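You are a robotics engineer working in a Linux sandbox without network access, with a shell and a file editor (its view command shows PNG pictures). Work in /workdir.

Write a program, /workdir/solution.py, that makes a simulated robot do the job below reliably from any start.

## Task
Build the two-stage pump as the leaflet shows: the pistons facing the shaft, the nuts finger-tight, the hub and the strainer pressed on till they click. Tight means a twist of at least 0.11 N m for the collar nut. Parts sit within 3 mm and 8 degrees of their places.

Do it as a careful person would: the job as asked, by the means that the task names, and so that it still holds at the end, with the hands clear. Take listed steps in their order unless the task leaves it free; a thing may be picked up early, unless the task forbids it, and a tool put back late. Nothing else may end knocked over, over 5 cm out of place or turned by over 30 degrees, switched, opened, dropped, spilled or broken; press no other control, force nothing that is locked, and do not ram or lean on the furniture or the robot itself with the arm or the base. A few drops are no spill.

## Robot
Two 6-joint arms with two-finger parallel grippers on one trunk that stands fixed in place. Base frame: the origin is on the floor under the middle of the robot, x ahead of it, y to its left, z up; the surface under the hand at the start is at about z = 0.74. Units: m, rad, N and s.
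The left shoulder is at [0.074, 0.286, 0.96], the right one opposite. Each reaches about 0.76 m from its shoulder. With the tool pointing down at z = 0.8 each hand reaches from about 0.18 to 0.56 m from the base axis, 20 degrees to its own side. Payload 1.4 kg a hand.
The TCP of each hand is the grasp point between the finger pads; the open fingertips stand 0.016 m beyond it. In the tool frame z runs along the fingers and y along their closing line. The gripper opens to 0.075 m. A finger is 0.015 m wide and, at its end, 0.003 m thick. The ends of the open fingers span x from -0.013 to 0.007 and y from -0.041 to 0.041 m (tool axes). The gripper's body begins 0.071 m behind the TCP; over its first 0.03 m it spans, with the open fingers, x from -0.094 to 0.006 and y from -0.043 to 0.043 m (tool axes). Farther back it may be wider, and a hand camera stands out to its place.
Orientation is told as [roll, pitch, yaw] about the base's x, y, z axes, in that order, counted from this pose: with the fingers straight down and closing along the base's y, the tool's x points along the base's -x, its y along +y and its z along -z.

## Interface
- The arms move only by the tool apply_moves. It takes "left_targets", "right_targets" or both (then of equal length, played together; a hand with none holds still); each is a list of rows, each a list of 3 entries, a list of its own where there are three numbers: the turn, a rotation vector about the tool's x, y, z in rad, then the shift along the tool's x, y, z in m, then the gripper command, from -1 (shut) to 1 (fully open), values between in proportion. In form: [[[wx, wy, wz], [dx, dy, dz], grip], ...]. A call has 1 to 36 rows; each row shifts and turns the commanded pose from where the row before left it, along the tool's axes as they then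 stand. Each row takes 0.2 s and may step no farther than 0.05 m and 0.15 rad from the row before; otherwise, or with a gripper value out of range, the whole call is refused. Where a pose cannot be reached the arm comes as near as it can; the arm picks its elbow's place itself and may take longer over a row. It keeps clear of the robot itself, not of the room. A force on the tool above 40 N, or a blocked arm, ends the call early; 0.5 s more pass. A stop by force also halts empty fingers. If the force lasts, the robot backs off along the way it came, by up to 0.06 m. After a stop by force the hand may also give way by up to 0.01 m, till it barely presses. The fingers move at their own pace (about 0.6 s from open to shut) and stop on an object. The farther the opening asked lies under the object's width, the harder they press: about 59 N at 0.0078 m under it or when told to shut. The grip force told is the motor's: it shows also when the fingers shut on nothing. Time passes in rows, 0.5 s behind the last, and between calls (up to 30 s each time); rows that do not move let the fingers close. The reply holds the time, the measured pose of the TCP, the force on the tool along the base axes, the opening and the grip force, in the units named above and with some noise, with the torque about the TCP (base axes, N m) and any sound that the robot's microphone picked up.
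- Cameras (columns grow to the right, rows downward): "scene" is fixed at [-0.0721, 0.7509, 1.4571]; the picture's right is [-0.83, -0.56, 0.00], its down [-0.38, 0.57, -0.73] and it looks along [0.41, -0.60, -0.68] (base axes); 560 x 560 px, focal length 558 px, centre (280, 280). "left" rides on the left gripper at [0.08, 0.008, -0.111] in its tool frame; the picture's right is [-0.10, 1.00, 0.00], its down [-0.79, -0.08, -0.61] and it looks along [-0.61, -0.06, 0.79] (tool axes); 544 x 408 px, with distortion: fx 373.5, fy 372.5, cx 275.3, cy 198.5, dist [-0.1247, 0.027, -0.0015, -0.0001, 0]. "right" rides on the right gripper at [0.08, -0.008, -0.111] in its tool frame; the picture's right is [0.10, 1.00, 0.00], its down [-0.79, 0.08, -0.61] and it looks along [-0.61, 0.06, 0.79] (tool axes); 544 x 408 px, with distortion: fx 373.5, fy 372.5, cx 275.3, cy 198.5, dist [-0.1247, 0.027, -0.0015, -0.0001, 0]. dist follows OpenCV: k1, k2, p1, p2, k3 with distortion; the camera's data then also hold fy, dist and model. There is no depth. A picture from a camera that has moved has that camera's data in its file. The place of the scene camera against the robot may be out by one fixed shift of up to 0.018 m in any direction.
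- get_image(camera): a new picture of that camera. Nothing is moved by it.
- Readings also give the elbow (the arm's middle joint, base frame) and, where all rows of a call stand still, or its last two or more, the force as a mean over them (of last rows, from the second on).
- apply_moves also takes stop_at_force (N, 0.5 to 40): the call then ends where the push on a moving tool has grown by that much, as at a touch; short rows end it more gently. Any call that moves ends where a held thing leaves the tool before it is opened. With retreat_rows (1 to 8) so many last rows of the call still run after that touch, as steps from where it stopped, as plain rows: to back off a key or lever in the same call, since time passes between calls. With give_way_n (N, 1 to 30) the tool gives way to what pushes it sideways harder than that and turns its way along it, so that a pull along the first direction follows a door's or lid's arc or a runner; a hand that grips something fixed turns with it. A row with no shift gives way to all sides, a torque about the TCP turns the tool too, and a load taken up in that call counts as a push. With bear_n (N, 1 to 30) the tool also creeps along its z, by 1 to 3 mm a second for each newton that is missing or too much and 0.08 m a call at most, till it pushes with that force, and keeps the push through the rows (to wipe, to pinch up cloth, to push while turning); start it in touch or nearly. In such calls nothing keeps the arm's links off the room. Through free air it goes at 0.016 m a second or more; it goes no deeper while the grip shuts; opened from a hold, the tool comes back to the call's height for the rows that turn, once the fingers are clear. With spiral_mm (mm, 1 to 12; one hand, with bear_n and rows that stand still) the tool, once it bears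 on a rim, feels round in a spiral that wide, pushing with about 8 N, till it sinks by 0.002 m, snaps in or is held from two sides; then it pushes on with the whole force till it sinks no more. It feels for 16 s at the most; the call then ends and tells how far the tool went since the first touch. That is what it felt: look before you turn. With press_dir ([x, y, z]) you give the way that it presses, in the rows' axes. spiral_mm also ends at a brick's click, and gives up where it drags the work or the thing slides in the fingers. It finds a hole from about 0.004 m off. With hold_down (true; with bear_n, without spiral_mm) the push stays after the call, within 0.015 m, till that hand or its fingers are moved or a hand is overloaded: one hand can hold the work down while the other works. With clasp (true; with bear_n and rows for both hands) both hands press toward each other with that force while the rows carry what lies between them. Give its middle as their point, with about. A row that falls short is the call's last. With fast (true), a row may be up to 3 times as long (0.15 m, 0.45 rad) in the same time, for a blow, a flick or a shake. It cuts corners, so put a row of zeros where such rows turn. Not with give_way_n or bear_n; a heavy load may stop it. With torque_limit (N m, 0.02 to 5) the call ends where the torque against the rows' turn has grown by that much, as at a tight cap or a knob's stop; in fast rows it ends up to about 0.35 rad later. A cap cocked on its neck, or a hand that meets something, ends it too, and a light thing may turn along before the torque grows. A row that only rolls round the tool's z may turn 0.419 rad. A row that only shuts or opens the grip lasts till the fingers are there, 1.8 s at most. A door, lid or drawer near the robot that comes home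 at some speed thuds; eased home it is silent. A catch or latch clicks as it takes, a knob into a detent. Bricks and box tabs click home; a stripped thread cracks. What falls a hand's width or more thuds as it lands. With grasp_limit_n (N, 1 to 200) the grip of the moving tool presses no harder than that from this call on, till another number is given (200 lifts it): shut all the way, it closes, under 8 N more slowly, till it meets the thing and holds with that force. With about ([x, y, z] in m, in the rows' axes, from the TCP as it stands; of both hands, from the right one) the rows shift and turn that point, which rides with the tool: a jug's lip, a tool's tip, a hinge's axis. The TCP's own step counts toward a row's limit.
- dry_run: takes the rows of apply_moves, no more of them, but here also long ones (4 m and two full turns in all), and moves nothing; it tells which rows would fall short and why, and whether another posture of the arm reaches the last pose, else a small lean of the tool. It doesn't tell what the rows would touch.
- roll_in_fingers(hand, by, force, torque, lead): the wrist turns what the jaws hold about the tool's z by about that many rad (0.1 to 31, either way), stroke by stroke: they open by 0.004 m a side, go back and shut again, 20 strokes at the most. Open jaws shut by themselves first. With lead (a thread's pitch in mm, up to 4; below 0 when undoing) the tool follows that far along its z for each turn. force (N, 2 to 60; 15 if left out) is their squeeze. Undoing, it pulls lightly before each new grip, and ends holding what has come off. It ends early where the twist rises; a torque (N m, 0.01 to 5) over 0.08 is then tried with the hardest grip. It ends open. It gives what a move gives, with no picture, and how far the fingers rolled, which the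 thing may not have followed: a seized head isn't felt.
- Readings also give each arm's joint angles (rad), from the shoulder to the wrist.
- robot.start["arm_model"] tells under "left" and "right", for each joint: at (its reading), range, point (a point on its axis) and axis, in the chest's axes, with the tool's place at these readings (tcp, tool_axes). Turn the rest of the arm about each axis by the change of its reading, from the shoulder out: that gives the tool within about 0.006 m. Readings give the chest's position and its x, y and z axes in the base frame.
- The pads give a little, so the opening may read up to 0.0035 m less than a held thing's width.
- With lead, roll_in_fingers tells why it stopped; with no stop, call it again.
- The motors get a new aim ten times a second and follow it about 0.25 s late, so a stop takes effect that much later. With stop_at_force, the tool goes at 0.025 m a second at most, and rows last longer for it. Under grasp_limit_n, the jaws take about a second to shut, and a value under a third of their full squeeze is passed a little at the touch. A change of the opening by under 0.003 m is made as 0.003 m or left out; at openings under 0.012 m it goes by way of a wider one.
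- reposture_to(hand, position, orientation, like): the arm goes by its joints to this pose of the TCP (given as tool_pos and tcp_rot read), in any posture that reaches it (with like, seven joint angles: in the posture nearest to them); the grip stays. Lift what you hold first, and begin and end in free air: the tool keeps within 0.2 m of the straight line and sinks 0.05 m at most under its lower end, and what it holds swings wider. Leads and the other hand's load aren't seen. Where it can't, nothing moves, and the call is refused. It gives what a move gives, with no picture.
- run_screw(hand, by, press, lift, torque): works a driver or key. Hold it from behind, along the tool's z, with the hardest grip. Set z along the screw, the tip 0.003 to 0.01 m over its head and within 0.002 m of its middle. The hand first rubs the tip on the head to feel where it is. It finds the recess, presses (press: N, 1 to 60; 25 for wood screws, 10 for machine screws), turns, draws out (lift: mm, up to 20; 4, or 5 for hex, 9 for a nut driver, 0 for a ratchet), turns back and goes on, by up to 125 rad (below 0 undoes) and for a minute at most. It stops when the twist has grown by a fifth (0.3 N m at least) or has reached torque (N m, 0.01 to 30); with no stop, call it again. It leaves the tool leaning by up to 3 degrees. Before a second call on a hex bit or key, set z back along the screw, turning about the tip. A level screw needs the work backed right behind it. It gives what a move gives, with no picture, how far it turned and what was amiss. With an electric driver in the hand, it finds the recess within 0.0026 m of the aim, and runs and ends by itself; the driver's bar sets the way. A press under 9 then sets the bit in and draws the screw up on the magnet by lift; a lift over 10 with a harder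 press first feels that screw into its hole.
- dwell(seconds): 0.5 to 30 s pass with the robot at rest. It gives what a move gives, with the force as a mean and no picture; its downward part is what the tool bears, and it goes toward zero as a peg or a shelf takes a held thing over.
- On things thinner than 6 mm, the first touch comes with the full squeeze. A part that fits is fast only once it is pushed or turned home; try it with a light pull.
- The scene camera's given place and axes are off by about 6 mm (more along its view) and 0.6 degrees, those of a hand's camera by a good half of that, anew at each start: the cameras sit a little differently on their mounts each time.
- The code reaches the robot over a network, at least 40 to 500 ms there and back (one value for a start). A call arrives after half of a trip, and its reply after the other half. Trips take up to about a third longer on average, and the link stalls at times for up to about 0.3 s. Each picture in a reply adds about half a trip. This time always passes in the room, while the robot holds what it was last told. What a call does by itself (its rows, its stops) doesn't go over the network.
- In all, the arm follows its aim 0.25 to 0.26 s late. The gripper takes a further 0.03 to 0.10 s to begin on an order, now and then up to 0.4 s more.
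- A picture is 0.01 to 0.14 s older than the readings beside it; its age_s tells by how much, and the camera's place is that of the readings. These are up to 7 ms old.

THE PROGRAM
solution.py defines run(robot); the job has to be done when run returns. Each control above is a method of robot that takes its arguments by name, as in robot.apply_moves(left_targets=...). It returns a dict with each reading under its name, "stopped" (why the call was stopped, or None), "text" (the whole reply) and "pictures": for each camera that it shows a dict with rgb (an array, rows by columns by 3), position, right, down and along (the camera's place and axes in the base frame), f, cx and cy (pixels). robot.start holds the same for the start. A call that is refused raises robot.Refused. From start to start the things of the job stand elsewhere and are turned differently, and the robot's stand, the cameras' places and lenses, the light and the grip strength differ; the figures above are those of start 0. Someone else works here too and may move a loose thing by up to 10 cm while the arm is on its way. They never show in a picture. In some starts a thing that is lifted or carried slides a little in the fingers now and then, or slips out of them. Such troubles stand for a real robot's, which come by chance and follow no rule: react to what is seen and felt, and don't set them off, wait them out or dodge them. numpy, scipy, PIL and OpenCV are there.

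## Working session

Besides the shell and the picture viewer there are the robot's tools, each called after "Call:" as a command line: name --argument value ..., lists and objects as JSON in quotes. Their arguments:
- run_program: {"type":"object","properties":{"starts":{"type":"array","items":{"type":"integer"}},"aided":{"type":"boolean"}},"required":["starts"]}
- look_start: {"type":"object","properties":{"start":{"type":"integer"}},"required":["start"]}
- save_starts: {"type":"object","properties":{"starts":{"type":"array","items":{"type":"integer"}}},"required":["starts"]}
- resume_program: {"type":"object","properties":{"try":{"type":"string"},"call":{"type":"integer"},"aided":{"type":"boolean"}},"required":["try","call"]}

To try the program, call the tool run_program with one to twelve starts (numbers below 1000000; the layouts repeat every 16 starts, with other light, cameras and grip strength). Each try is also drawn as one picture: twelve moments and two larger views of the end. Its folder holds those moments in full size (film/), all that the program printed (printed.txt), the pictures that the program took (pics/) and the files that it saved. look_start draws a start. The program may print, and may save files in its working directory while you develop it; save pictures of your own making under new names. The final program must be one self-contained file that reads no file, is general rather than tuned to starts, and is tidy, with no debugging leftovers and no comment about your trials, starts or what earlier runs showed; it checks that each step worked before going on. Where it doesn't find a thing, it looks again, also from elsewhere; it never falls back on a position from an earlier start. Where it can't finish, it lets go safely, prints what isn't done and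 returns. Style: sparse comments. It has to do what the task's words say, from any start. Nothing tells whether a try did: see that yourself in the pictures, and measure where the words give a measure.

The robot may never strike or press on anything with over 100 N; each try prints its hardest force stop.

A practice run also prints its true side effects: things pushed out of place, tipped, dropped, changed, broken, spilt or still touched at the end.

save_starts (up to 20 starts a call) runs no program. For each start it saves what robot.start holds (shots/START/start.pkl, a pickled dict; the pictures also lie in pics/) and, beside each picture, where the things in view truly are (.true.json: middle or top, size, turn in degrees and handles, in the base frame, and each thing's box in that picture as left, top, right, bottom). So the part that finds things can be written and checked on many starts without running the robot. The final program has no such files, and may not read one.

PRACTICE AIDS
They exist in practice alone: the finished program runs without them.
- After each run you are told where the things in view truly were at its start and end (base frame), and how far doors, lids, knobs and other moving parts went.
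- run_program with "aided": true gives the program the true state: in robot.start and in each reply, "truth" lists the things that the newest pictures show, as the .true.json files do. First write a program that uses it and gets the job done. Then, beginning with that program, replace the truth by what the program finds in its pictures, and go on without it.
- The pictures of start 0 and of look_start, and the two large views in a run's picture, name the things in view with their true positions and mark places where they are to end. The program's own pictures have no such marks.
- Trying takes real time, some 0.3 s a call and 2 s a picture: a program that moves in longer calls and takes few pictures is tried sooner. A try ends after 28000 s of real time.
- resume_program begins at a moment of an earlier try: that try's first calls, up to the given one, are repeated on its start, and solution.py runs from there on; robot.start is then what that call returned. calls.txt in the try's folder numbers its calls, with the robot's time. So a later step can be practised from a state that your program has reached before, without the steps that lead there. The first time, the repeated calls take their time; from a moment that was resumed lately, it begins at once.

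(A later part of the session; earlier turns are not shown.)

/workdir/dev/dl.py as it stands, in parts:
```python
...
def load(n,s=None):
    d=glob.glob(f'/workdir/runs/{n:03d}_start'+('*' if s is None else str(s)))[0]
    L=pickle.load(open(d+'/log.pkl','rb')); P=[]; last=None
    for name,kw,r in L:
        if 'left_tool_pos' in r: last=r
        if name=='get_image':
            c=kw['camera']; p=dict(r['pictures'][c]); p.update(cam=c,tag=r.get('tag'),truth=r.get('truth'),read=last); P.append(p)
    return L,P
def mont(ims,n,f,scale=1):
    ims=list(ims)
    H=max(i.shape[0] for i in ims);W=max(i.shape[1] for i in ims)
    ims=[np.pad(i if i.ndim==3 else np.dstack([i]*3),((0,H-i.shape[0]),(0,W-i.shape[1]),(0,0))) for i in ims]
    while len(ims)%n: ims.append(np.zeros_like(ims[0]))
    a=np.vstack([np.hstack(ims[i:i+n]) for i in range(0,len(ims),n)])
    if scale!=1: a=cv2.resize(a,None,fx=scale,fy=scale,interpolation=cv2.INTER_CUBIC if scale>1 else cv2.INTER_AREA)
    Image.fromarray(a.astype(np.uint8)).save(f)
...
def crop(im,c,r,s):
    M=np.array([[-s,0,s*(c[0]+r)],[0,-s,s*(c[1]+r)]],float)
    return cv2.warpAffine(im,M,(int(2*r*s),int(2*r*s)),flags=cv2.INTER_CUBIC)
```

```bash
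cd /workdir; cat dev/lib.py dev/dl.py dev/geo.py dev/t4.py dev/t5.py dev/t6.py dev/xlib.py
```

```text
import glob,sys,os,time
sys.path.insert(0,'/workdir/dev')
from dl import *
for _f in sorted(glob.glob('/workdir/src/*.py')):
    exec(compile(open(_f).read(),_f,'exec'),globals())
def overlay(v,items,s=2,roi=None,col=(255,255,0)):
    im=cv2.resize(v.rgb,None,fx=s,fy=s,interpolation=cv2.INTER_CUBIC)
    for it in items:
        _,_,px,n,w=v.edges(it[0],it[1],it[2] if len(it)>2 else ())
        for u in px:
            q=np.round((u+0.5)*s-0.5).astype(int)
            if s>=4: cv2.circle(im,tuple(int(a) for a in q),1,col,-1)
            else: im[max(q[1],0):q[1]+1+(s>2),max(q[0],0):q[0]+1+(s>2)]=col
    if roi is not None:
        c,r=roi; c=np.round(np.array(c)*s).astype(int); r=int(r*s); im=np.pad(im,((r,r),(r,r),(0,0)))[max(c[1],0):max(c[1],0)+2*r,max(c[0],0):max(c[0],0)+2*r]
    return im[::-1,::-1]
import pickle, glob, numpy as np, cv2
from PIL import Image
np.set_printoptions(precision=4,suppress=True,linewidth=200)
def load(n,s=None):
    d=glob.glob(f'/workdir/runs/{n:03d}_start'+('*' if s is None else str(s)))[0]
    L=pickle.load(open(d+'/log.pkl','rb')); P=[]; last=None
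    for name,kw,r in L:
        if 'left_tool_pos' in r: last=r
        if name=='get_image':
            c=kw['camera']; p=dict(r['pictures'][c]); p.update(cam=c,tag=r.get('tag'),truth=r.get('truth'),read=last); P.append(p)
    return L,P
def mont(ims,n,f,scale=1):
    ims=list(ims)
    H=max(i.shape[0] for i in ims);W=max(i.shape[1] for i in ims)
    ims=[np.pad(i if i.ndim==3 else np.dstack([i]*3),((0,H-i.shape[0]),(0,W-i.shape[1]),(0,0))) for i in ims]
    while len(ims)%n: ims.append(np.zeros_like(ims[0]))
    a=np.vstack([np.hstack(ims[i:i+n]) for i in range(0,len(ims),n)])
    if scale!=1: a=cv2.resize(a,None,fx=scale,fy=scale,interpolation=cv2.INTER_CUBIC if scale>1 else cv2.INTER_AREA)
    Image.fromarray(a.astype(np.uint8)).save(f)
def proj(p,X):
    X=np.atleast_2d(X)-p['position']
    x=X@p['right']/(X@p['along']); y=X@p['down']/(X@p['along'])
    if 'dist' in p:
        k1,k2,p1,p2,k3=p['dist']; r2=x*x+y*y; f=1+k1*r2+k2*r2*r2
        x,y=x*f+2*p1*x*y+p2*(r2+2*x*x), y*f+p1*(r2+2*y*y)+2*p2*x*y
    return np.c_[x*p['f']+p['cx'],y*p.get('fy',p['f'])+p['cy']]
def crop(im,c,r,s):
    M=np.array([[-s,0,s*(c[0]+r)],[0,-s,s*(c[1]+r)]],float)
    return cv2.warpAffine(im,M,(int(2*r*s),int(2*r*s)),flags=cv2.INTER_CUBIC)
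from lib import *
from scipy.spatial import cKDTree
def shape_derivs(build,g,keys,step,cell):
    S=Shape(build(g),step=step,cell=cell)
    rows=lambda g:np.vstack([p.edges(step) for p in build(g)])
    r0=rows(g); idx=cKDTree(np.c_[r0[:,:3]*MM,r0[:,3:6]*1e-3]).query(np.c_[S.points,S.tangents*1e-3])[1]
    D=np.zeros((len(idx),len(keys),3))
    for j,k in enumerate(keys):
        for e in (1e-5,-1e-5,1e-6):
            r=rows({**g,k:g[k]+e})
            if r.shape==r0.shape and np.abs(r-r0)[:,:3].max()<1e-3: D[:,j]=(r-r0)[idx,:3]/e*MM; break
        else: print('no deriv',k)
    return S,D
def optimise(builds,g,keys,groups,reaches=(5,4,3,3,2,2,2),step=1.5,cell=0.6,gsig=3.0,extra=None,verbose=True):
    """groups: list of dict(about, sigma, state, sights=[(view,name,pose,others(S)->list)])"""
    g=dict(g); g0=dict(g); nk=len(keys)
    for reach in reaches:
        SD={n:shape_derivs(b,g,keys,step,cell) for n,b in builds.items()}
        n=nk+6*len(groups); rows=[]
        for gi,G in enumerate(groups):
            about=G['about']; moved=about@twist(G['state']); mv=moved@inv(about)
            for view,name,pose,others in G['sights']:
                S,D=SD[name]; ps=mv@pose
                idx,pts,px,nr,w=view.edges(S,ps,[((SD[o][0] if isinstance(o,str) else o),mv@op) for o,op in others])
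                if len(idx)==0: continue
                ax=about[:3,:3].T
                nud=[D[idx,j]@ps[:3,:3].T for j in range(nk)]+[np.broadcast_to(a,pts.shape) for a in ax]+[np.cross(a,pts-moved[:3,3]) for a in ax]
                J=np.stack([((view.pixels(pts+1e-4*u)-px)*nr).sum(1)*1e4 for u in nud],1)
                rows.append((np.r_[np.arange(nk),nk+6*gi+np.arange(6)],J,*view.crossings(px,nr,reach),w))
        gs=np.array([gsig.get(k,3.0) if isinstance(gsig,dict) else gsig for k in keys])
        pr=np.r_[gs**-2.0,np.concatenate([np.maximum(G['sigma'],1e-7)**-2.0 for G in groups])]
        cur=np.r_[[g[k]-g0[k] for k in keys],np.concatenate([G['state'] for G in groups])]
        st=np.zeros(n)
        for blur in np.geomspace(reach*.55,max(.6,reach*.2),6):
            H=np.diag(pr); b=-pr*cur
            for ix,J,off,s,w in rows:
                pull=s*np.exp(-.5*((off-(J@st[ix])[:,None])/blur)**2); tot=pull.sum(1); aim=(pull*off).sum(1)/(tot+1e-9); tr=w*tot/(tot+.25)/(1.5+blur)**2
                H[np.ix_(ix,ix)]+=J.T@(J*tr[:,None]); b[ix]+=J.T@(tr*aim)
            st=np.linalg.solve(H,b)
        q=[(w*(s*np.exp(-.5*(off-(J@st[ix])[:,None])**2/.81)).max(1)).sum()/(w.sum()+5) for ix,J,off,s,w in rows]
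        for j,k in enumerate(keys): g[k]+=st[j]
        for gi,G in enumerate(groups): G['state']=G['state']+st[nk+6*gi:nk+6*gi+6]
    sd=np.sqrt(np.diag(np.linalg.inv(H)))
    if verbose: print('q mean %.3f min %.3f'%(np.mean(q),np.min(q)),' '.join(f'{k}={g[k]:.2f}({sd[j]:.2f})' for j,k in enumerate(keys)))
    return g,{n:Shape(b(g),step=step,cell=cell) for n,b in builds.items()},q
R0=np.diag([-1.,1,-1])
def toolpose(r,h): return frame(r[h+'_tool_pos'],Rotation.from_euler('xyz',r[h+'_tcp_rot']).as_matrix()@R0)
def nominal(h):
    s=1 if h=='right' else -1
    return frame((0.08,-0.008*s,-0.111),Rotation.from_matrix(np.array([[0.0973*s,-0.788,-0.608],[0.9953,0.076*s,0.0608*s],[-0.0017*s,-0.611,0.7916]])).as_matrix())
from geo import *
def finger(s):
    def level(z,xf,xb,yi,yo,yb): return [(xf,s*yi,z),(xf,s*yo,z),(xb,s*yi,z),(xb,s*yb,z)]
    tip=level(14.5,6.2,-5.6,0,2.9,2.9); knee=level(-11.9,6.1,-29,0.8,7.65,3.8); top=level(-50,7.4,-62.9,4.05,22,7)
    return Shape([Wedge(tip+knee),Wedge(knee+top)])
FING={1:finger(1),-1:finger(-1)}
def mount_of(pics,h):
    Xn=nominal(h); sights=[]
    for p in pics:
        v=View(p); v.pose=Xn; v.blocked[290:]=True; op=p['read'][h+'_opening']
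        for s in (1,-1): sights.append((v,FING[s],frame((0,s*op/2,0)),()))
    f=Fit(sights,Xn,np.array([.002,.002,.005,.003,.003,.003]),reaches=(22,12,8,5,3,2))
    return inv(f.move)@Xn,f
def mkview(p,M):
    h=p['cam']; v=View(p); op=p['read'][h+'_opening']; v.tool=v.told@inv(nominal(h)); v.pose=M
    m=np.zeros(v.rgb.shape[:2],np.uint8)
    for s in (1,-1):
        for w in FING[s].pieces: cv2.fillConvexPoly(m,cv2.convexHull(np.round(v.pixels(w.corners()*MM+Y*s*op/2)).astype(np.int32)),1)
    m[285:]=1; v.blocked=cv2.dilate(m,np.ones((5,5),np.uint8))>0
    v.pose=v.tool@M; v.hand=h; v.q=np.array(p['read'][h+'_joint angles'])[[0,1,3,4,5,6]]; v.force=p['read'][h+'_wrist_force']
    return v
def pump(g):
    pcs=[Prism(box(-g['px'],g['px'],-g['py'],g['py']),0,g['pt'],rims=(0.4,1)),Prism(box(-g['tx'],-80,-g['ty'],g['ty']),0,g['pt'],rims=(0.4,1)),
     Prism(around(circle(g['R']),circle(g['r'],(-g['nx'],0))),9,g['top'],rims=(0,1)),
     hole(circle(g['pr']),g['floor'],60,rims=(.5,1)),hole(circle(g['pr'],(0,-g['iy'])),g['floor'],60,rims=(.5,1)),
     hole(circle(g['hr']),0.5,40,rims=(0,1)),hole(circle(g['hr'],(0,-g['iy'])),0.5,40,rims=(0,1)),hole(circle(g['ir'],(-g['ix'],0)),1,60,rims=(0,1))]
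    for a in (90,210,330): pcs.append(Prism(circle(g['sr'],polar(g['sR'],a*DEG)),30,g['st']))
    for sx in (1,-1):
        for sy in (1,-1): pcs.append(Prism(circle(g['wr'],(sx*g['bx'],sy*g['by'])),9,g['wz'],rims=(0,.5),sides=0))
        pcs.append(Prism(box(-g['cx'],g['cx'],*sorted([sx*50,sx*g['cy']])),9,g['cz'],rims=(0,1)))
    return pcs
G0=dict(px=85,py=100,pt=10,tx=112,ty=30,R=63,r=22,nx=88,ix=88,top=42,pr=18.7,floor=27.5,iy=30,hr=6.4,ir=8,sr=4,sR=47,st=92.5,wr=6.5,wz=11.5,bx=75,by=90,cx=11,cy=82,cz=24)
if __name__=='__main__':
    L,P=load(7); M={}
    for h in ('left','right'):
        M[h],f=mount_of([p for p in P if p['cam']==h][::4],h); print(h,f.state*1e3,f.quality,f.spread*1e3)
    S=Shape(pump(G0),step=2.5,cell=1.0)
    W=flat(0.3975,0.0988,0.74,0.6*DEG); groups=[]
    for h in ('left','right'):
        C=np.eye(4)
        for p in P:
            if p['tag']!='pump' or p['cam']!=h: continue
            v=mkview(p,M[h]); best=None
            first=not any(G['v'].hand==h for G in groups)
            for k in range(40 if first else 4):
                st=untwist(inv(W)@C@W)+(k>0)*np.random.normal(0,1,6)*np.r_[[.008 if first else .002]*3,[.02]*3]
                f=Fit([(v,S,W,())],W,np.r_[[0.02]*3,[0.06]*3],reaches=(12,8,5,3,2),start=st)
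                if best is None or f.quality>best.quality: best=f
            C=best.move
            groups.append(dict(about=W,sigma=np.r_[[0.02]*3,[0.06]*3],state=best.state,sights=[(v,'p',W,())],v=v))
    g,S,q=optimise({'p':pump},G0,[k for k in G0 if k not in('px','pt')],groups,step=2.5,cell=1.0,reaches=(6,5,4,3,3,2,2,2))
    print(np.round(q,2))
    out=[]
    for G in groups:
        v=G['v']; mv=W@twist(G['state'])@inv(W); true=inv(mv)@v.tool
        out.append((v.hand,v.q,v.tool,true))
        print(v.hand[0],np.round(v.q,2),np.round((true[:3,3]-v.tool[:3,3])*1e3,1),np.round(rotvec(true@inv(v.tool))/DEG,2))
    pickle.dump(out,open('../tmp/kin14.pkl','wb'))
    mont([overlay(G['v'],[(S['p'],W@twist(G['state']))],2,col=(255,0,0))[250:,100:1000] for G in (groups[3],groups[12],groups[21],groups[30])],2,'../tmp/a.png',1)
from geo import *
from scipy.optimize import least_squares
exec(open('xlib.py').read().split('class Kin')[1].join(['from scipy.spatial.transform import Rotation as Rot\nclass Kin','']))
D=pickle.load(open('../tmp/kin14.pkl','rb')); D=[d for i,d in enumerate(D) if i not in(21,23,30)]
st=pickle.load(open('../shots/14/start.pkl','rb')); K={h:Kin(st,h) for h in('left','right')}
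def model(h,q,T,x,use):
    k=K[h]; x=dict(zip(use,np.split(x,np.cumsum([N[u] for u in use])[:-1])))
    dq=x.get('off',np.zeros(6)).copy()
    p0,R0_,J=k.fk(q)
    if 'sag' in x:
        # gravity-like lever of each joint
        dq[1:5]+=x['sag']*J[2,1:5]
    if 'gain' in x: dq+=x['gain']*(q-np.array([.6,.6,1.2,1.2,1.57,0]))
    p,R,_=k.fk(q+dq); A=frame(p,R)@inv(frame(p0,R0_))@T
    if 'base' in x: B=frame(k.pt[1]); A=B@twist(x['base'])@inv(B)@A
    if 'baset' in x: A=shifted(A,x['baset'])
    if 'tool' in x: A=A@twist(x['tool'])
    if 'toolr' in x: A=A@twist(np.r_[0,0,0,x['toolr']])
    if 'rot' in x: A=turned(A,x['rot'])
    return A
N=dict(off=6,sag=4,base=6,baset=3,tool=6,toolr=3,gain=6,rot=3)
for use in (['off'],['off','baset'],['off','sag'],['off','sag','baset'],['off','base'],['off','base','sag'],['off','base','tool'],['off','base','tool','sag'],['off','base','tool','sag','gain']):
    n=sum(N[u] for u in use)
    def res(x,raw=False):
        W=frame((0.3975,0.0988,0.74)); C=W@twist(np.r_[x[0],x[1],0,0,0,x[2]])@inv(W); r=[]
        for h,q,T,true in D:
            A=model(h,q,T,x[3:3+n] if h=='left' else x[3+n:],use); B=C@true
            r.append(np.r_[(A[:3,3]-B[:3,3])/0.0005,rotvec(A@inv(B))/0.003])
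        if raw: return np.array(r)
        return np.r_[np.ravel(r),x[:3]/[0.002,0.002,0.01],x[3:]/0.05]
    s=least_squares(res,np.zeros(3+2*n)); r=res(s.x,True)
    print(use,'L',np.round(r[:18].std(0)*[.5,.5,.5,.172,.172,.172],2),'R',np.round(r[18:].std(0)*[.5,.5,.5,.172,.172,.172],2),'rms',np.sqrt((r**2).mean()).round(2))
    print('   ',np.round(s.x[:3]*1e3,1),np.round(s.x[3:3+n]*1e3),np.round(s.x[3+n:]*1e3))
from t4 import *
exec(open('xlib.py').read().split('class Kin')[1].join(['from scipy.spatial.transform import Rotation as Rot\nclass Kin','']).split('def travel')[0])
def stack(v):
    gx,gy=v.slopes; tot=(gx**2+gy**2).mean(2)+1e-6; out=[]
    for k in range(8):
        a=((gx*np.cos(k*np.pi/8)+gy*np.sin(k*np.pi/8))**2).mean(2)
        out.append(cv2.GaussianBlur(cv2.dilate(((a/tot)**3*a/(a+36)).astype(np.float32),np.ones((3,3))),(0,0),0.8))
    out=np.array(out); return out-0.5*np.roll(out,4,0)
G=dict(px=85,py=100,pt=10,tx=112,ty=29.5,R=62,r=19.2,nx=87.6,ix=88,top=45.8,pr=18.3,floor=31.7,iy=30,hr=6.4,ir=7.2,sr=3.5,sR=47,st=95.2,wr=6.5,wz=12.6,bx=74.1,by=89.1,cx=12.3,cy=84,cz=26.5)
S=Shape(pump(G),step=4,cell=1.5)
res={}
for s in range(16):
    d=pickle.load(open(f'../shots/{s}/start.pkl','rb')); v=View(d['pictures']['scene']); R=stack(v); best=[]
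    off=np.mgrid[-.09:.09:.003,-.12:.12:.003].reshape(2,-1).T
    for yaw in np.arange(-16,17,4)*DEG:
        W=flat(.45,.04,.74,yaw); i,pts,px,n,w=v.edges(S,W); ch=np.round(np.arctan2(n[:,1],n[:,0])/(np.pi/8)).astype(int)%8
        pts=pts[::3];ch=ch[::3]
        u=np.clip(np.round(v.pixels(pts[None]+np.c_[off,0*off[:,0]][:,None])),0,559).astype(int)
        sc=R[ch,u[...,1],u[...,0]].mean(1); k=sc.argmax(); best.append((sc[k],yaw,off[k]))
    sc,yaw,o=max(best,key=lambda b:b[0]); W=flat(.45+o[0],.04+o[1],.74,yaw)
    f=Fit([(v,S,W,())],W,np.r_[.005,.005,.003,.01,.01,.05],reaches=(3,2)); W=f.move@W; res[s]=W
    p=W[:2,3]
    print(s,np.round(p,3),round(yaw_of(W)/DEG,1),round(sc,2),round(f.quality,2),'dist L %.3f R %.3f'%(norm(p-[.06,.3]),norm(p-[.06,-.3])))
pickle.dump(res,open('../tmp/pumps.pkl','wb'))
k=Kin(d,'left')
for tilt in (0,5,10,20,30,40):
  row=[]
  for z in (0.755,0.80,0.84,0.88,0.92):
    o=[]
    for yaw in (0,1.0,1.57,1.9):
        r=0.3
        while True:
            R=rot(-Y*tilt*DEG)@rot(Z*yaw)@R0; q=k.at.copy(); q[0]=0;q[5]=yaw*0.8
            if k.ik(np.array([.06+r+.01,.3,z]),R,q) is None: break
            r+=.01
        o.append(round(r*100))
    row.append(o)
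  print(tilt,row)
import numpy as np, pickle, time, os, sys
from scipy.spatial.transform import Rotation as Rot
np.set_printoptions(precision=4,suppress=True,linewidth=200)
R0=np.diag([-1.,1,-1])
def rpy(r): return Rot.from_euler('xyz',r).as_matrix()@R0
def torpy(R): return Rot.from_matrix(R@R0).as_euler('xyz')
class X:
    def __init__(s,robot):
        s.robot=robot; s.last=robot.start; s.log=[('start',{},robot.start)]
        s.cmd={h:s.pose(h) for h in ('left','right')}; s.g={'left':1,'right':1}
    def pose(s,h):
        r=s.last; return np.array(r[h+'_tool_pos']), rpy(r[h+'_tcp_rot'])
    def call(s,name,**kw):
        r=getattr(s.robot,name)(**kw)
        s.log.append((name,kw,r))
        if 'left_tool_pos' in r: s.last=r
        return r
    def extra(s,r):
        std=('time_s','left_t','right_t','left_w','right_w','left_o','right_o','left_g','right_g','left_j','right_j','left_e','right_e','chest','left_m','right_m','left joints','right joints')
        return [l for l in r['text'].split('\n') if not l.startswith(std)]
    def go(s,h,p,e=None,g=None,step=0.03,astep=0.12,still=0,meas=False,say=True,**kw):
        p0,Ra=s.pose(h) if meas else s.cmd[h]
        Rb=Ra if e is None else (rpy(e) if np.size(e)==3 else e); p=np.array(p,float)
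        if g is not None: s.g[h]=g
        g=s.g[h]
        rv=Rot.from_matrix(Ra.T@Rb).as_rotvec()
        n=int(max(1,np.ceil(np.linalg.norm(p-p0)/step),np.ceil(np.linalg.norm(rv)/astep)))
        rows=[];R=Ra
        for i in range(n):
            rows.append([[float(v) for v in rv/n],[float(v) for v in R.T@(p-p0)/n],g]); R=R@Rot.from_rotvec(rv/n).as_matrix()
        rows+=[[[0,0,0],[0,0,0],g]]*still
        for k in range(0,len(rows),36):
            r=s.call('apply_moves',**{h+'_targets':rows[k:k+36]},**kw)
        s.cmd[h]=(p,Rb)
        if say: s.say(h)
        return r
    def say(s,h):
        r=s.last; p,Rb=s.cmd[h]; pm,Rm=s.pose(h)
        print(f"{r['time_s']:.1f} {h[0]} cmd",p,'err mm',np.round((pm-p)*1e3,1),'deg',np.round(np.degrees(Rot.from_matrix(Rm@Rb.T).as_rotvec()),2),'F',r[h+'_wrist_force'],'op',r[h+'_opening'],r['stopped'] or '',s.extra(r) or '')
    def pic(s,c):
        return s.call('get_image',camera=c)
    def save(s):
        pickle.dump(s.log,open('log.pkl','wb'))
class Kin:
    def __init__(s,start,h):
        m=start['arm_model'][h]; k=[0,1,3,4,5,6]
        c=np.array(start['chest position'])
        s.at=np.array(m['at'])[k]; s.rng=np.array(m['range'])[k]; s.pt=np.array(m['point'])[k]+c
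        s.ax=np.array(m['axis'])[k]; s.ax/=np.linalg.norm(s.ax,axis=1)[:,None]
        s.tcp=np.array(m['tcp'])+c; s.R=Rot.from_matrix(np.array(m['tool_axes']).T).as_matrix()
    def fk(s,q):
        R=np.eye(3);t=np.zeros(3);A=[];P=[]
        for i in range(6):
            A.append(R@s.ax[i]);P.append(R@s.pt[i]+t)
            Ri=Rot.from_rotvec(s.ax[i]*(q[i]-s.at[i])).as_matrix()
            t=t+R@(s.pt[i]-Ri@s.pt[i]); R=R@Ri
        p=R@s.tcp+t; A=np.array(A);P=np.array(P)
        return p,R@s.R,np.vstack([np.cross(A,p-P).T,A.T])
    def ik(s,p,R,q=None):
        q=(s.at if q is None else q).copy()
        for it in range(60):
            p1,R1,J=s.fk(q)
            e=np.r_[p-p1,Rot.from_matrix(R@R1.T).as_rotvec()]
            if np.abs(e).max()<1e-5: return q
            d=np.linalg.solve(J.T@J+1e-5*np.eye(6),J.T@e)
            q=np.clip(q+d*min(1,0.4/np.abs(d).max()),s.rng[:,0]+0.09,s.rng[:,1]-0.09)
        return None

def travel(x,K,h,p,R,still=1,say=False):
    q0=np.array(x.last[h+'_joint angles'])[[0,1,3,4,5,6]]
    pm,Rm=x.pose(h)
    if np.linalg.norm(pm-x.cmd[h][0])>0.008 or Rot.from_matrix(Rm.T@x.cmd[h][1]).magnitude()>0.04:
        print('resync',h,pm-x.cmd[h][0]); x.cmd[h]=(pm,Rm)
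    p0,Ra=x.cmd[h]; p=np.array(p,float)
    q1=K[h].solve(p,R)
    if q1 is None: return False
    n=int(max(1,np.ceil(np.linalg.norm(p-p0)/0.03),np.ceil((abs(q1-q0)[[0,4,5]].sum()+abs((q1-q0)[1:4].sum()))/0.13)))
    rows=[];pp,Rp=p0,Ra
    for i in range(1,n+1):
        t=i/n
        Ri=R if i==n else K[h].fk(q0+(q1-q0)*t)[1]; pi=p0+(p-p0)*t
        rows.append([Rot.from_matrix(Rp.T@Ri).as_rotvec().tolist(),(Rp.T@(pi-pp)).tolist(),x.g[h]]); pp,Rp=pi,Ri
    rows+=[[[0,0,0],[0,0,0],x.g[h]]]*still
    if len(rows)<=36:
        d=x.call('dry_run',**{h+'_targets':rows})
        if 'short' in d['text']: print('dry',p,d['text'][:200]); return False
    for k in range(0,len(rows),36): r=x.call('apply_moves',**{h+'_targets':rows[k:k+36]})
    x.cmd[h]=(p,R)
    if say or x.extra(r) or r['stopped']: x.say(h)
    return True
def _solve(s,p,R):
    for d in (0,1.4,-1.4):
        q=s.at.copy(); az=np.arctan2(p[1]-s.pt[0,1],p[0]-s.pt[0,0]); q[0]=az*s.ax[0,2]; q[5]=d
        q=s.ik(p,R,q)
        if q is not None: return q
Kin.solve=_solve
```

View /workdir/start0/pics/000_scene.png

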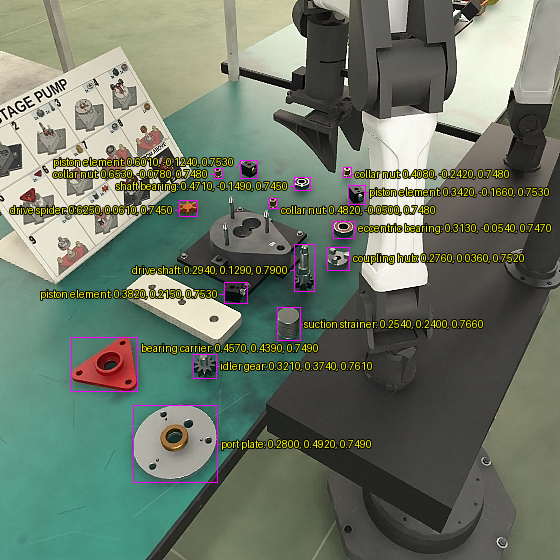

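```bash
cd /workdir/dev; cat > t7.py <<'E'
from t4 import *
for n,s in ((5,14),(7,14),(8,11),(8,9)):
    L,P=load(n,s)
    print(n,s,[(i,p['cam'][0],p['tag']) for i,p in enumerate(P) if p['tag']!='pump'])
L,P=load(7)
for t in P[18]['truth']: print(t)
E
python t7.py; cat e3.py; ls ../pics ../runs/007_start14 | head -30
```

```text
5 14 [(9, 'l', 'drive shaft'), (10, 'l', 'drive shaft'), (11, 'l', 'drive shaft'), (12, 'l', 'idler gear'), (13, 'l', 'idler gear'), (14, 'l', 'idler gear'), (15, 'l', 'port plate'), (16, 'l', 'port plate'), (17, 'l', 'port plate'), (18, 'l', 'bearing carrier'), (19, 'l', 'bearing carrier'), (20, 'l', 'bearing carrier'), (21, 'l', 'shaft bearing'), (22, 'l', 'shaft bearing'), (23, 'l', 'shaft bearing'), (24, 'l', 'coupling hub'), (25, 'l', 'coupling hub'), (26, 'l', 'coupling hub'), (27, 'l', 'suction strainer'), (28, 'l', 'suction strainer'), (29, 'l', 'suction strainer'), (30, 'r', 'eccentric bearing'), (31, 'r', 'eccentric bearing'), (32, 'r', 'eccentric bearing'), (33, 'r', 'piston element'), (34, 'r', 'piston element'), (35, 'r', 'piston element'), (36, 'r', 'piston element'), (37, 'r', 'piston element'), (38, 'r', 'piston element'), (39, 'r', 'piston element'), (40, 'r', 'piston element'), (41, 'r', 'piston element'), (42, 'r', 'bronze spacer'), (43, 'r', 'bronze spacer'), (44, 'r', 'bronze spacer'), (45, 'r', 'drive spider'), (46, 'r', 'drive spider'), (47, 'r', 'drive spider'), (48, 'r', 'collar nut'), (49, 'r', 'collar nut'), (50, 'r', 'collar nut'), (51, 'r', 'collar nut'), (52, 'r', 'collar nut'), (53, 'r', 'collar nut'), (54, 'r', 'collar nut'), (55, 'r', 'collar nut'), (56, 'r', 'collar nut')]
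7 14 [(18, 'l', 'drive shaft'), (19, 'l', 'drive shaft'), (20, 'l', 'drive shaft'), (21, 'l', 'idler gear'), (22, 'l', 'idler gear'), (23, 'l', 'idler gear'), (24, 'l', 'port plate'), (25, 'l', 'port plate'), (26, 'l', 'port plate'), (27, 'l', 'bearing carrier'), (28, 'l', 'bearing carrier'), (29, 'l', 'bearing carrier'), (30, 'l', 'shaft bearing'), (31, 'l', 'shaft bearing'), (32, 'l', 'shaft bearing'), (33, 'l', 'coupling hub'), (34, 'l', 'coupling hub'), (35, 'l', 'coupling hub'), (36, 'l', 'suction strainer'), (37, 'l', 'suction strainer')]
8 11 [(0, 'r', 'drive shaft'), (1, 'r', 'drive shaft'), (2, 'r', 'drive shaft'), (3, 'r', 'drive shaft'), (4, 'r', 'drive shaft')]
8 9 [(0, 'l', 'suction strainer'), (1, 'l', 'suction strainer'), (2, 'l', 'suction strainer'), (3, 'l', 'suction strainer'), (4, 'l', 'suction strainer')]
{'name': 'drive shaft', 'centre': [0.227, 0.158, 0.79], 'size': [0.036, 0.034, 0.1], 'yaw': 148.0, 'tilt': 0, 'foot_top_z': [0.74, 0.84]}
{'name': 'idler gear', 'centre': [0.548, 0.054, 0.761], 'size': [0.036, 0.034, 0.042], 'yaw': 108.0, 'tilt': 0, 'foot_top_z': [0.74, 0.781]}
{'name': 'port plate', 'centre': [0.286, 0.496, 0.749], 'size': [0.116, 0.116, 0.018], 'yaw': 122.0, 'tilt': 0, 'foot_top_z': [0.74, 0.758]}
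{'name': 'eccentric bearing', 'centre': [0.397, -0.045, 0.747], 'size': [0.04, 0.04, 0.014], 'yaw': 6.0, 'tilt': 0, 'foot_top_z': [0.74, 0.754]}
{'name': 'piston element', 'centre': [0.461, -0.041, 0.753], 'size': [0.039, 0.024, 0.026], 'yaw': -49.0, 'tilt': 0, 'foot_top_z': [0.74, 0.766]}
{'name': 'piston element', 'centre': [0.32, -0.213, 0.753], 'size': [0.039, 0.024, 0.026], 'yaw': -37.0, 'tilt': 0, 'foot_top_z': [0.74, 0.766]}
{'name': 'piston element', 'centre': [0.549, -0.282, 0.753], 'size': [0.039, 0.024, 0.026], 'yaw': -162.0, 'tilt': 0, 'foot_top_z': [0.74, 0.766]}
{'name': 'bearing carrier', 'centre': [0.502, 0.439, 0.749], 'size': [0.096, 0.106, 0.019], 'yaw': -40.0, 'tilt': 0, 'foot_top_z': [0.74, 0.759]}
{'name': 'shaft bearing', 'centre': [0.545, 0.093, 0.745], 'size': [0.035, 0.035, 0.011], 'yaw': 174.0, 'tilt': 0, 'foot_top_z': [0.74, 0.751]}
{'name': 'bronze spacer', 'centre': [0.284, -0.121, 0.745], 'size': [0.024, 0.024, 0.01], 'yaw': -106.0, 'tilt': 0, 'foot_top_z': [0.74, 0.75]}
{'name': 'drive spider', 'centre': [0.538, -0.023, 0.745], 'size': [0.037, 0.04, 0.011], 'yaw': -85.0, 'tilt': 0, 'foot_top_z': [0.74, 0.751]}
{'name': 'collar nut', 'centre': [0.352, -0.262, 0.748], 'size': [0.018, 0.018, 0.016], 'yaw': -139.0, 'tilt': 0, 'foot_top_z': [0.74, 0.756]}
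{'name': 'collar nut', 'centre': [0.359, -0.11, 0.748], 'size': [0.018, 0.018, 0.016], 'yaw': -127.0, 'tilt': 0, 'foot_top_z': [0.74, 0.756]}
{'name': 'collar nut', 'centre': [0.55, -0.142, 0.748], 'size': [0.018, 0.018, 0.016], 'yaw': 19.0, 'tilt': 0, 'foot_top_z': [0.74, 0.756]}
{'name': 'coupling hub', 'centre': [0.55, 0.253, 0.752], 'size': [0.04, 0.04, 0.025], 'yaw': -149.0, 'tilt': 0, 'foot_top_z': [0.74, 0.765]}
{'name': 'suction strainer', 'centre': [0.218, 0.028, 0.766], 'size': [0.036, 0.036, 0.052], 'yaw': -68.0, 'tilt': 0, 'foot_top_z': [0.74, 0.792]}
def run(robot):
    x=X(robot); K={h:Kin(robot.start,h) for h in ('left','right')}
    T=robot.start['truth']; rng=np.random.default_rng(1)
    park={'left':[0.28,0.5,0.95],'right':[0.28,-0.5,0.95]}
    pump=np.array([0.41,0.09,0.78])
    def shot(h,p,R,tag):
        if not travel(x,K,h,p,R): return False
        r=x.pic(h); r['tag']=tag; return True
    for h,sy in (('left',0.3),('right',-0.3)):
        o='left' if h=='right' else 'right'
        travel(x,K,o,park[o],rpy([0,0,0]))
        az=np.arctan2(pump[1]-sy,pump[0]-0.06)
        for dy in np.linspace(-1.8,1.8,9):
          for z in (0.97,0.88):
            for k in range(20):
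                R=Rot.from_rotvec(np.r_[rng.normal(0,0.15,2),0]).as_matrix()@rpy([0,0,az+dy])
                d=R@np.array([-0.37,rng.normal(0,0.08),0.93]); c=R@np.array([0.08,0,-0.111])
                t=(pump[2]-z-c[2])/d[2]; p=pump-d*t-c
                if p[0]<0.5 and K[h].solve(p,R) is not None and shot(h,p,R,'pump'): break
        for t in T:
            c=np.array(t['centre'])
            if c[1]<0.0 or h=='right': continue
            az=np.arctan2(c[1]-sy,c[0]-0.06)
            near=max([u['foot_top_z'][1] for u in T if np.linalg.norm(np.array(u['centre'])[:2]-c[:2])<0.07]+[0.83 if np.linalg.norm(c[:2]-pump[:2])<0.12 else 0])
            z=max(near+0.03,0.80)
            travel(x,K,h,[*x.cmd[h][0][:2],0.88],x.cmd[h][1])
            first=True
            for dy in (-1.4,0,1.4):
                yaw=az+dy
                for tilt in (0,0.2,0.4):
                    R=Rot.from_rotvec(tilt*np.array([np.sin(az),-np.cos(az),0])).as_matrix()@rpy([0,0,yaw])
                    if K[h].solve(np.array([c[0],c[1],0.88]),R) is None or K[h].solve(np.array([c[0],c[1],z]),R) is None: continue
                    if first:
                        if not travel(x,K,h,[c[0],c[1],0.88],R): continue
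                        first=False
                    shot(h,[c[0],c[1],z],R,t['name']); break
        travel(x,K,h,[*x.cmd[h][0][:2],0.9],x.cmd[h][1])
    x.save()
../pics:

../runs/007_start14:
calls.txt
film
film.png
log.pkl
pics
printed.txt
solution.py
```

```bash
cd /workdir/dev; cat > t7.py <<'E'
from t4 import *
L,P=load(7)
ims=[crop(p['rgb'],(272,170),110,1.6) for p in P[18:38]]
mont(ims,5,'../tmp/a.png')
L,P=load(5)
ims=[crop(p['rgb'],(272,170),100,1.4) for p in P[30:57]]
mont(ims,6,'../tmp/b.png')
E
python t7.py
```

```text
(no output)
```

View /workdir/tmp/a.png

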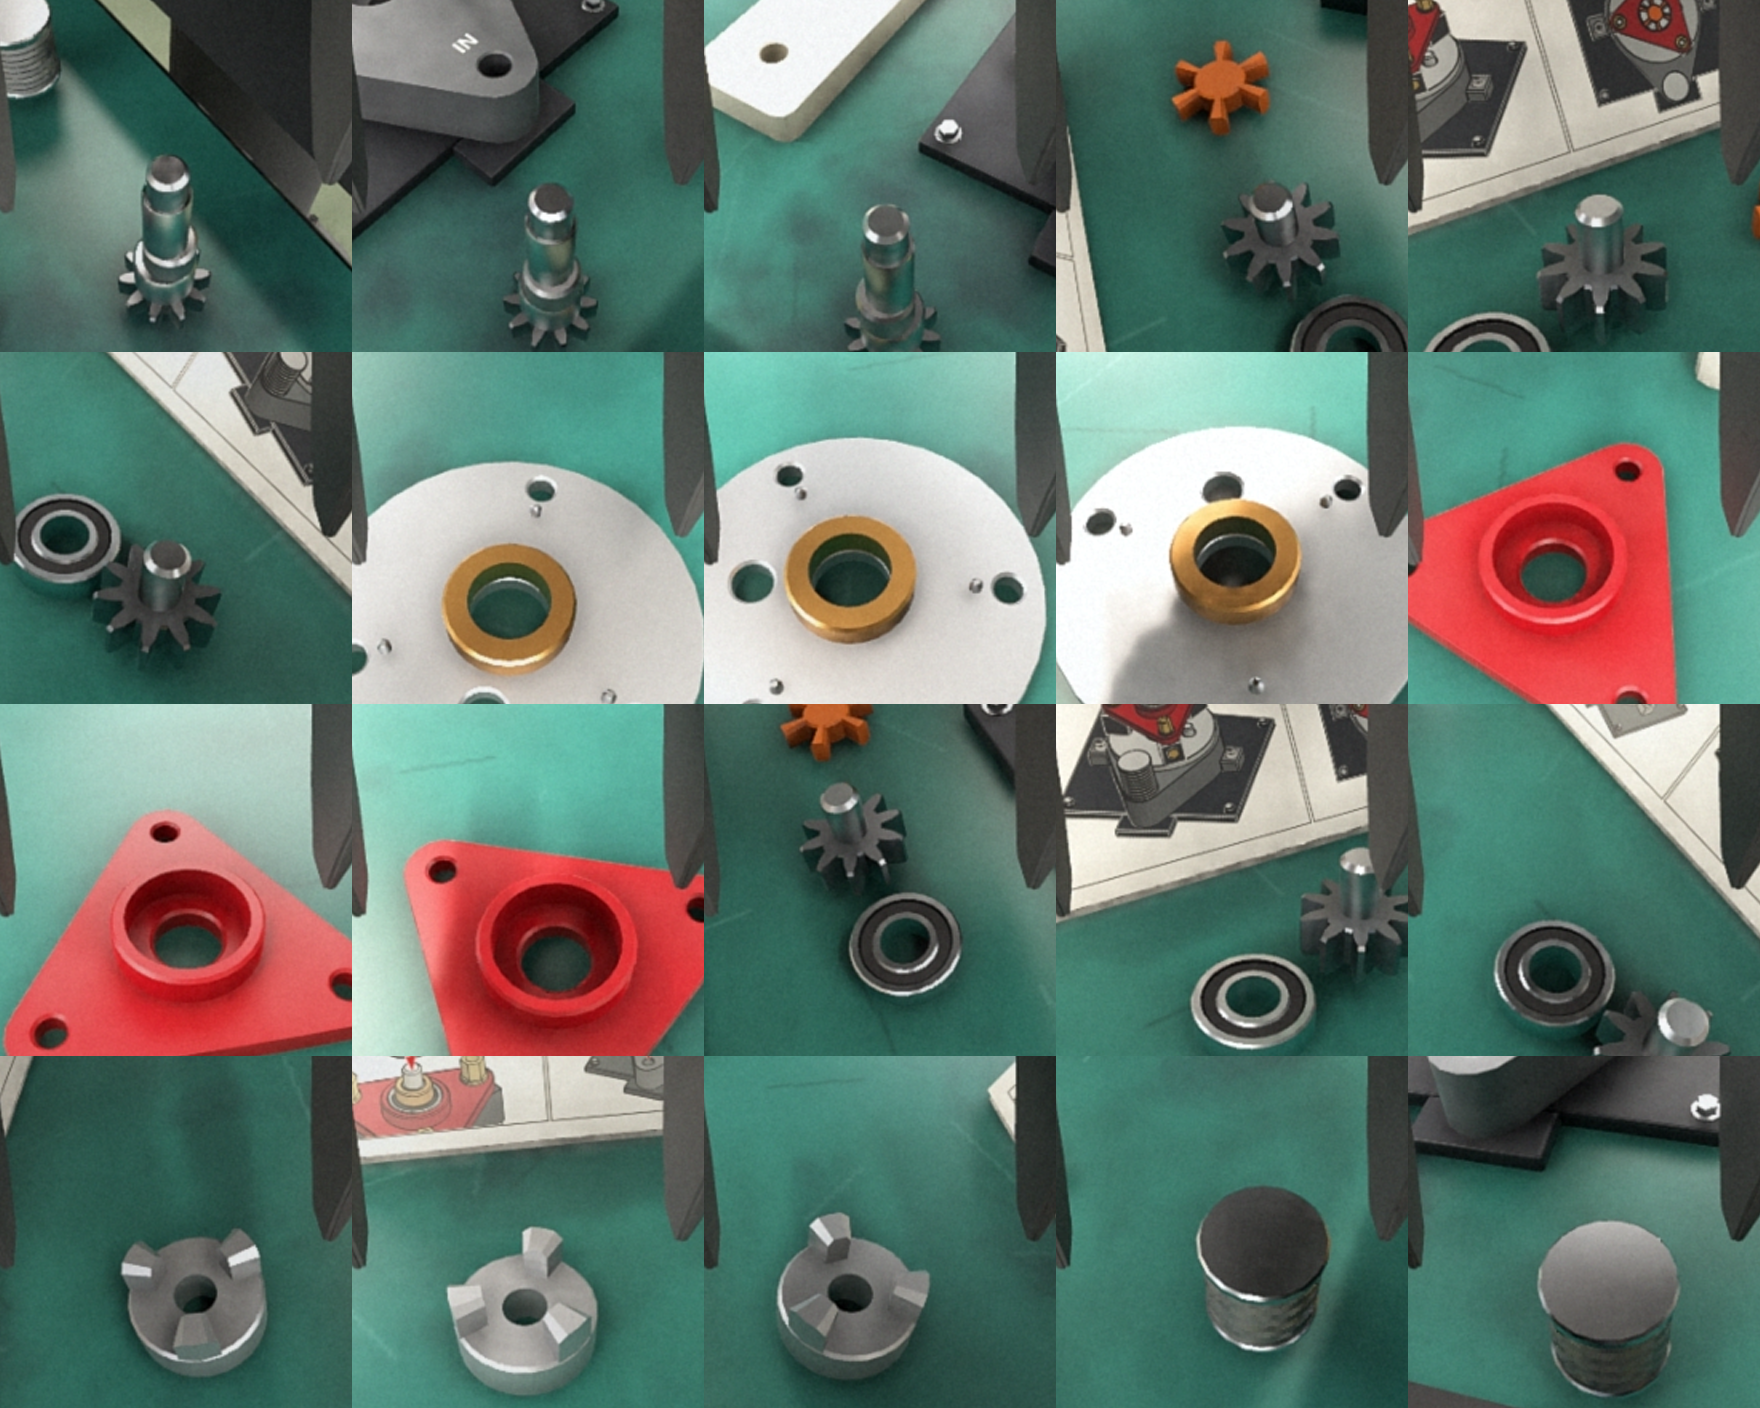

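View /workdir/tmp/b.png

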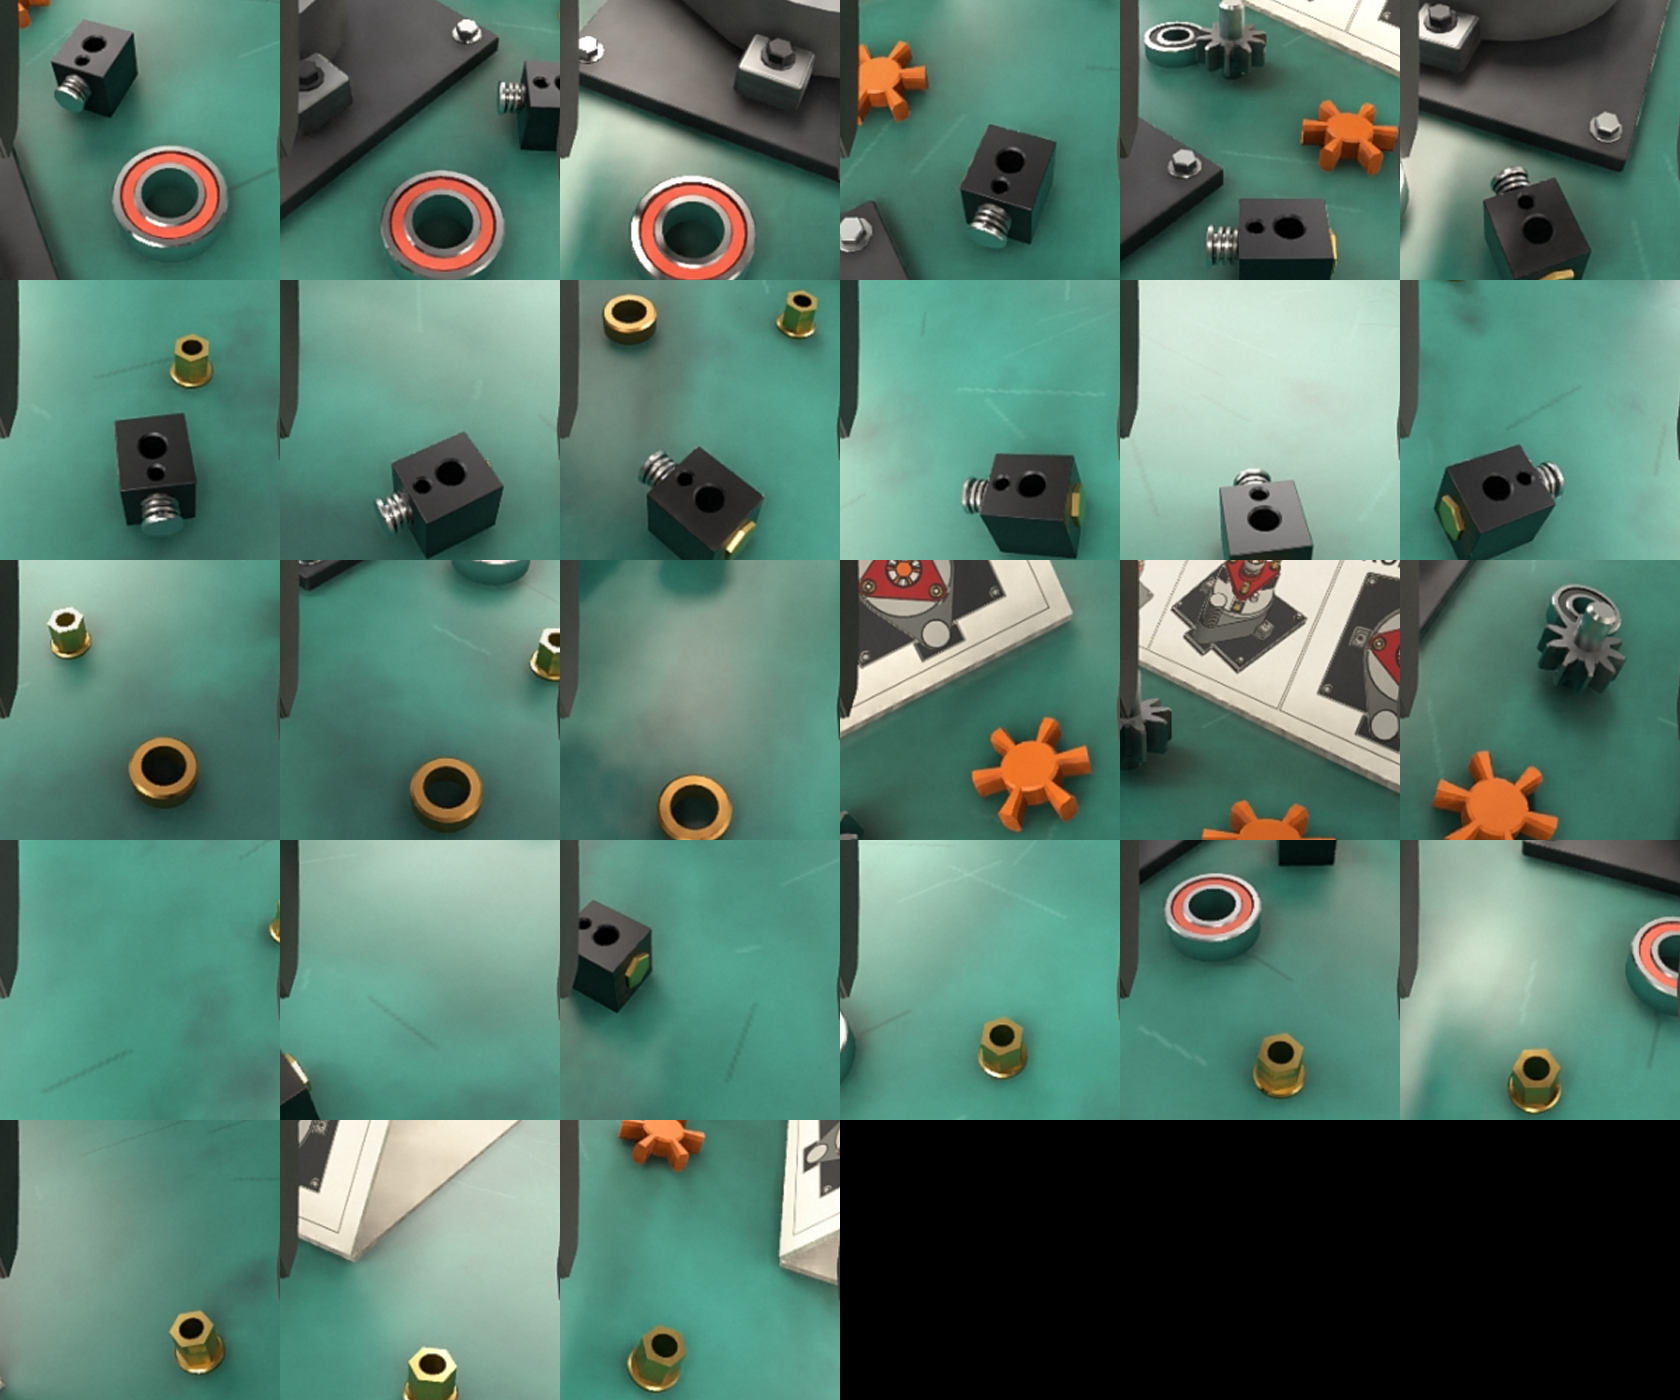

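```bash
cd /workdir/dev; python - <<'E'
import pickle,numpy as np
d=pickle.load(open('../shots/14/start.pkl','rb'))
print(d.keys())
for h in ('left','right'):
    print(d['arm_model'][h])
print(d['text'])
from t4 import *
L,P=load(8,11)
mont([crop(p['rgb'],(272,160),130,2.2) for p in P[:5]]+[crop(p['rgb'],(272,160),130,2.2) for p in load(8,9)[1][:4]],3,'../tmp/a.png')
E
```

```text
dict_keys(['stopped', 'text', 'time_s', 'left_tool_pos', 'left_tcp_rot', 'left_wrist_force', 'left_wrist_torque', 'left_opening', 'left_grip_force', 'left_joint angles', 'left_elbow', 'right_tool_pos', 'right_tcp_rot', 'right_wrist_force', 'right_wrist_torque', 'right_opening', 'right_grip_force', 'right_joint angles', 'right_elbow', 'chest position', 'chest axes', 'pictures', 'arm_model'])
{'at': [-0.47944, 0.08186, 0.0, 1.68546, 1.37514, 1.58005, -0.4756], 'range': [[-2.58309, 3.01942], [-1.53589, 2.05949], [0.0, 0.0], [0.03491, 3.05433], [-1.53589, 1.53589], [0.03491, 3.10669], [-2.05949, 2.05949]], 'point': [[0.06, 0.3, -0.0409], [0.0778, 0.3092, 0.0], [0.0778, 0.3092, 0.0], [0.0969, 0.3192, 0.2631], [0.3205, 0.4354, 0.2742], [0.3555, 0.4536, 0.2001], [0.3202, 0.4357, 0.1649]], 'axis': [[0.0, 0.0, -1.0], [-0.4613, 0.8872, 0.0], [0.0, 0.0, 0.0], [-0.4613, 0.8872, 0.0], [-0.4613, 0.8872, 0.0], [0.8872, 0.4613, -0.0008], [0.0049, -0.0078, 1.0]], 'slides': [False, False, False, False, False, False, False], 'tcp': [0.2756, 0.4365, 0.0341], 'tool_axes': [[-1.0, -0.0039, 0.0049], [-0.0039, 1.0, 0.0078], [-0.0049, 0.0078, -1.0]]}
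{'at': [0.39759, 0.04346, 0.0, 1.58266, 1.51512, 1.56731, 0.3941], 'range': [[-2.58309, 3.01942], [-1.53589, 2.05949], [0.0, 0.0], [0.03491, 3.05433], [-1.53589, 1.53589], [0.03491, 3.10669], [-2.05949, 2.05949]], 'point': [[0.06, -0.3, -0.0409], [0.0784, -0.2922, 0.0], [0.0784, -0.2922, 0.0], [0.089, -0.2878, 0.2638], [0.3176, -0.1918, 0.3101], [0.3541, -0.1765, 0.2361], [0.3176, -0.1917, 0.2008]], 'axis': [[0.0, 0.0, 1.0], [-0.3871, 0.922, 0.0], [0.0, 0.0, 0.0], [-0.3871, 0.922, 0.0], [-0.3871, 0.922, 0.0], [-0.922, -0.3871, -0.0002], [-0.0012, 0.0034, -1.0]], 'slides': [False, False, False, False, False, False, False], 'tcp': [0.2735, -0.1914, 0.0698], 'tool_axes': [[-1.0, -0.0035, 0.0011], [-0.0035, 1.0, 0.0034], [-0.0012, 0.0034, -1.0]]}
time_s: 0.0
left_tool_pos: [0.2757, 0.4366, 0.9942]
left_tcp_rot: [0.007, 0.006, 0.003]
left_wrist_force: [0.3, 0.1, -0.5]
left_wrist_torque: [0.03, 0.02, -0.02]
left_opening: 0.075
left_grip_force: 0.1
left_joint angles: [-0.48, 0.082, 0.0, 1.686, 1.375, 1.58, -0.475]
left_elbow: [0.0971, 0.3192, 1.2229]
right_tool_pos: [0.2732, -0.1916, 1.0298]
right_tcp_rot: [0.004, 0.002, 0.004]
right_wrist_force: [-0.8, -1.0, -0.1]
right_wrist_torque: [0.02, 0.01, 0.06]
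right_opening: 0.075
right_grip_force: 0.1
right_joint angles: [0.398, 0.044, 0.0, 1.583, 1.515, 1.567, 0.394]
right_elbow: [0.0889, -0.288, 1.2241]
chest position: [-0.0, 0.0, 0.9602]
chest axes: [[1.0, -0.0002, 0.0], [0.0002, 1.0, 0.0], [0.0, 0.0, 1.0]]
```

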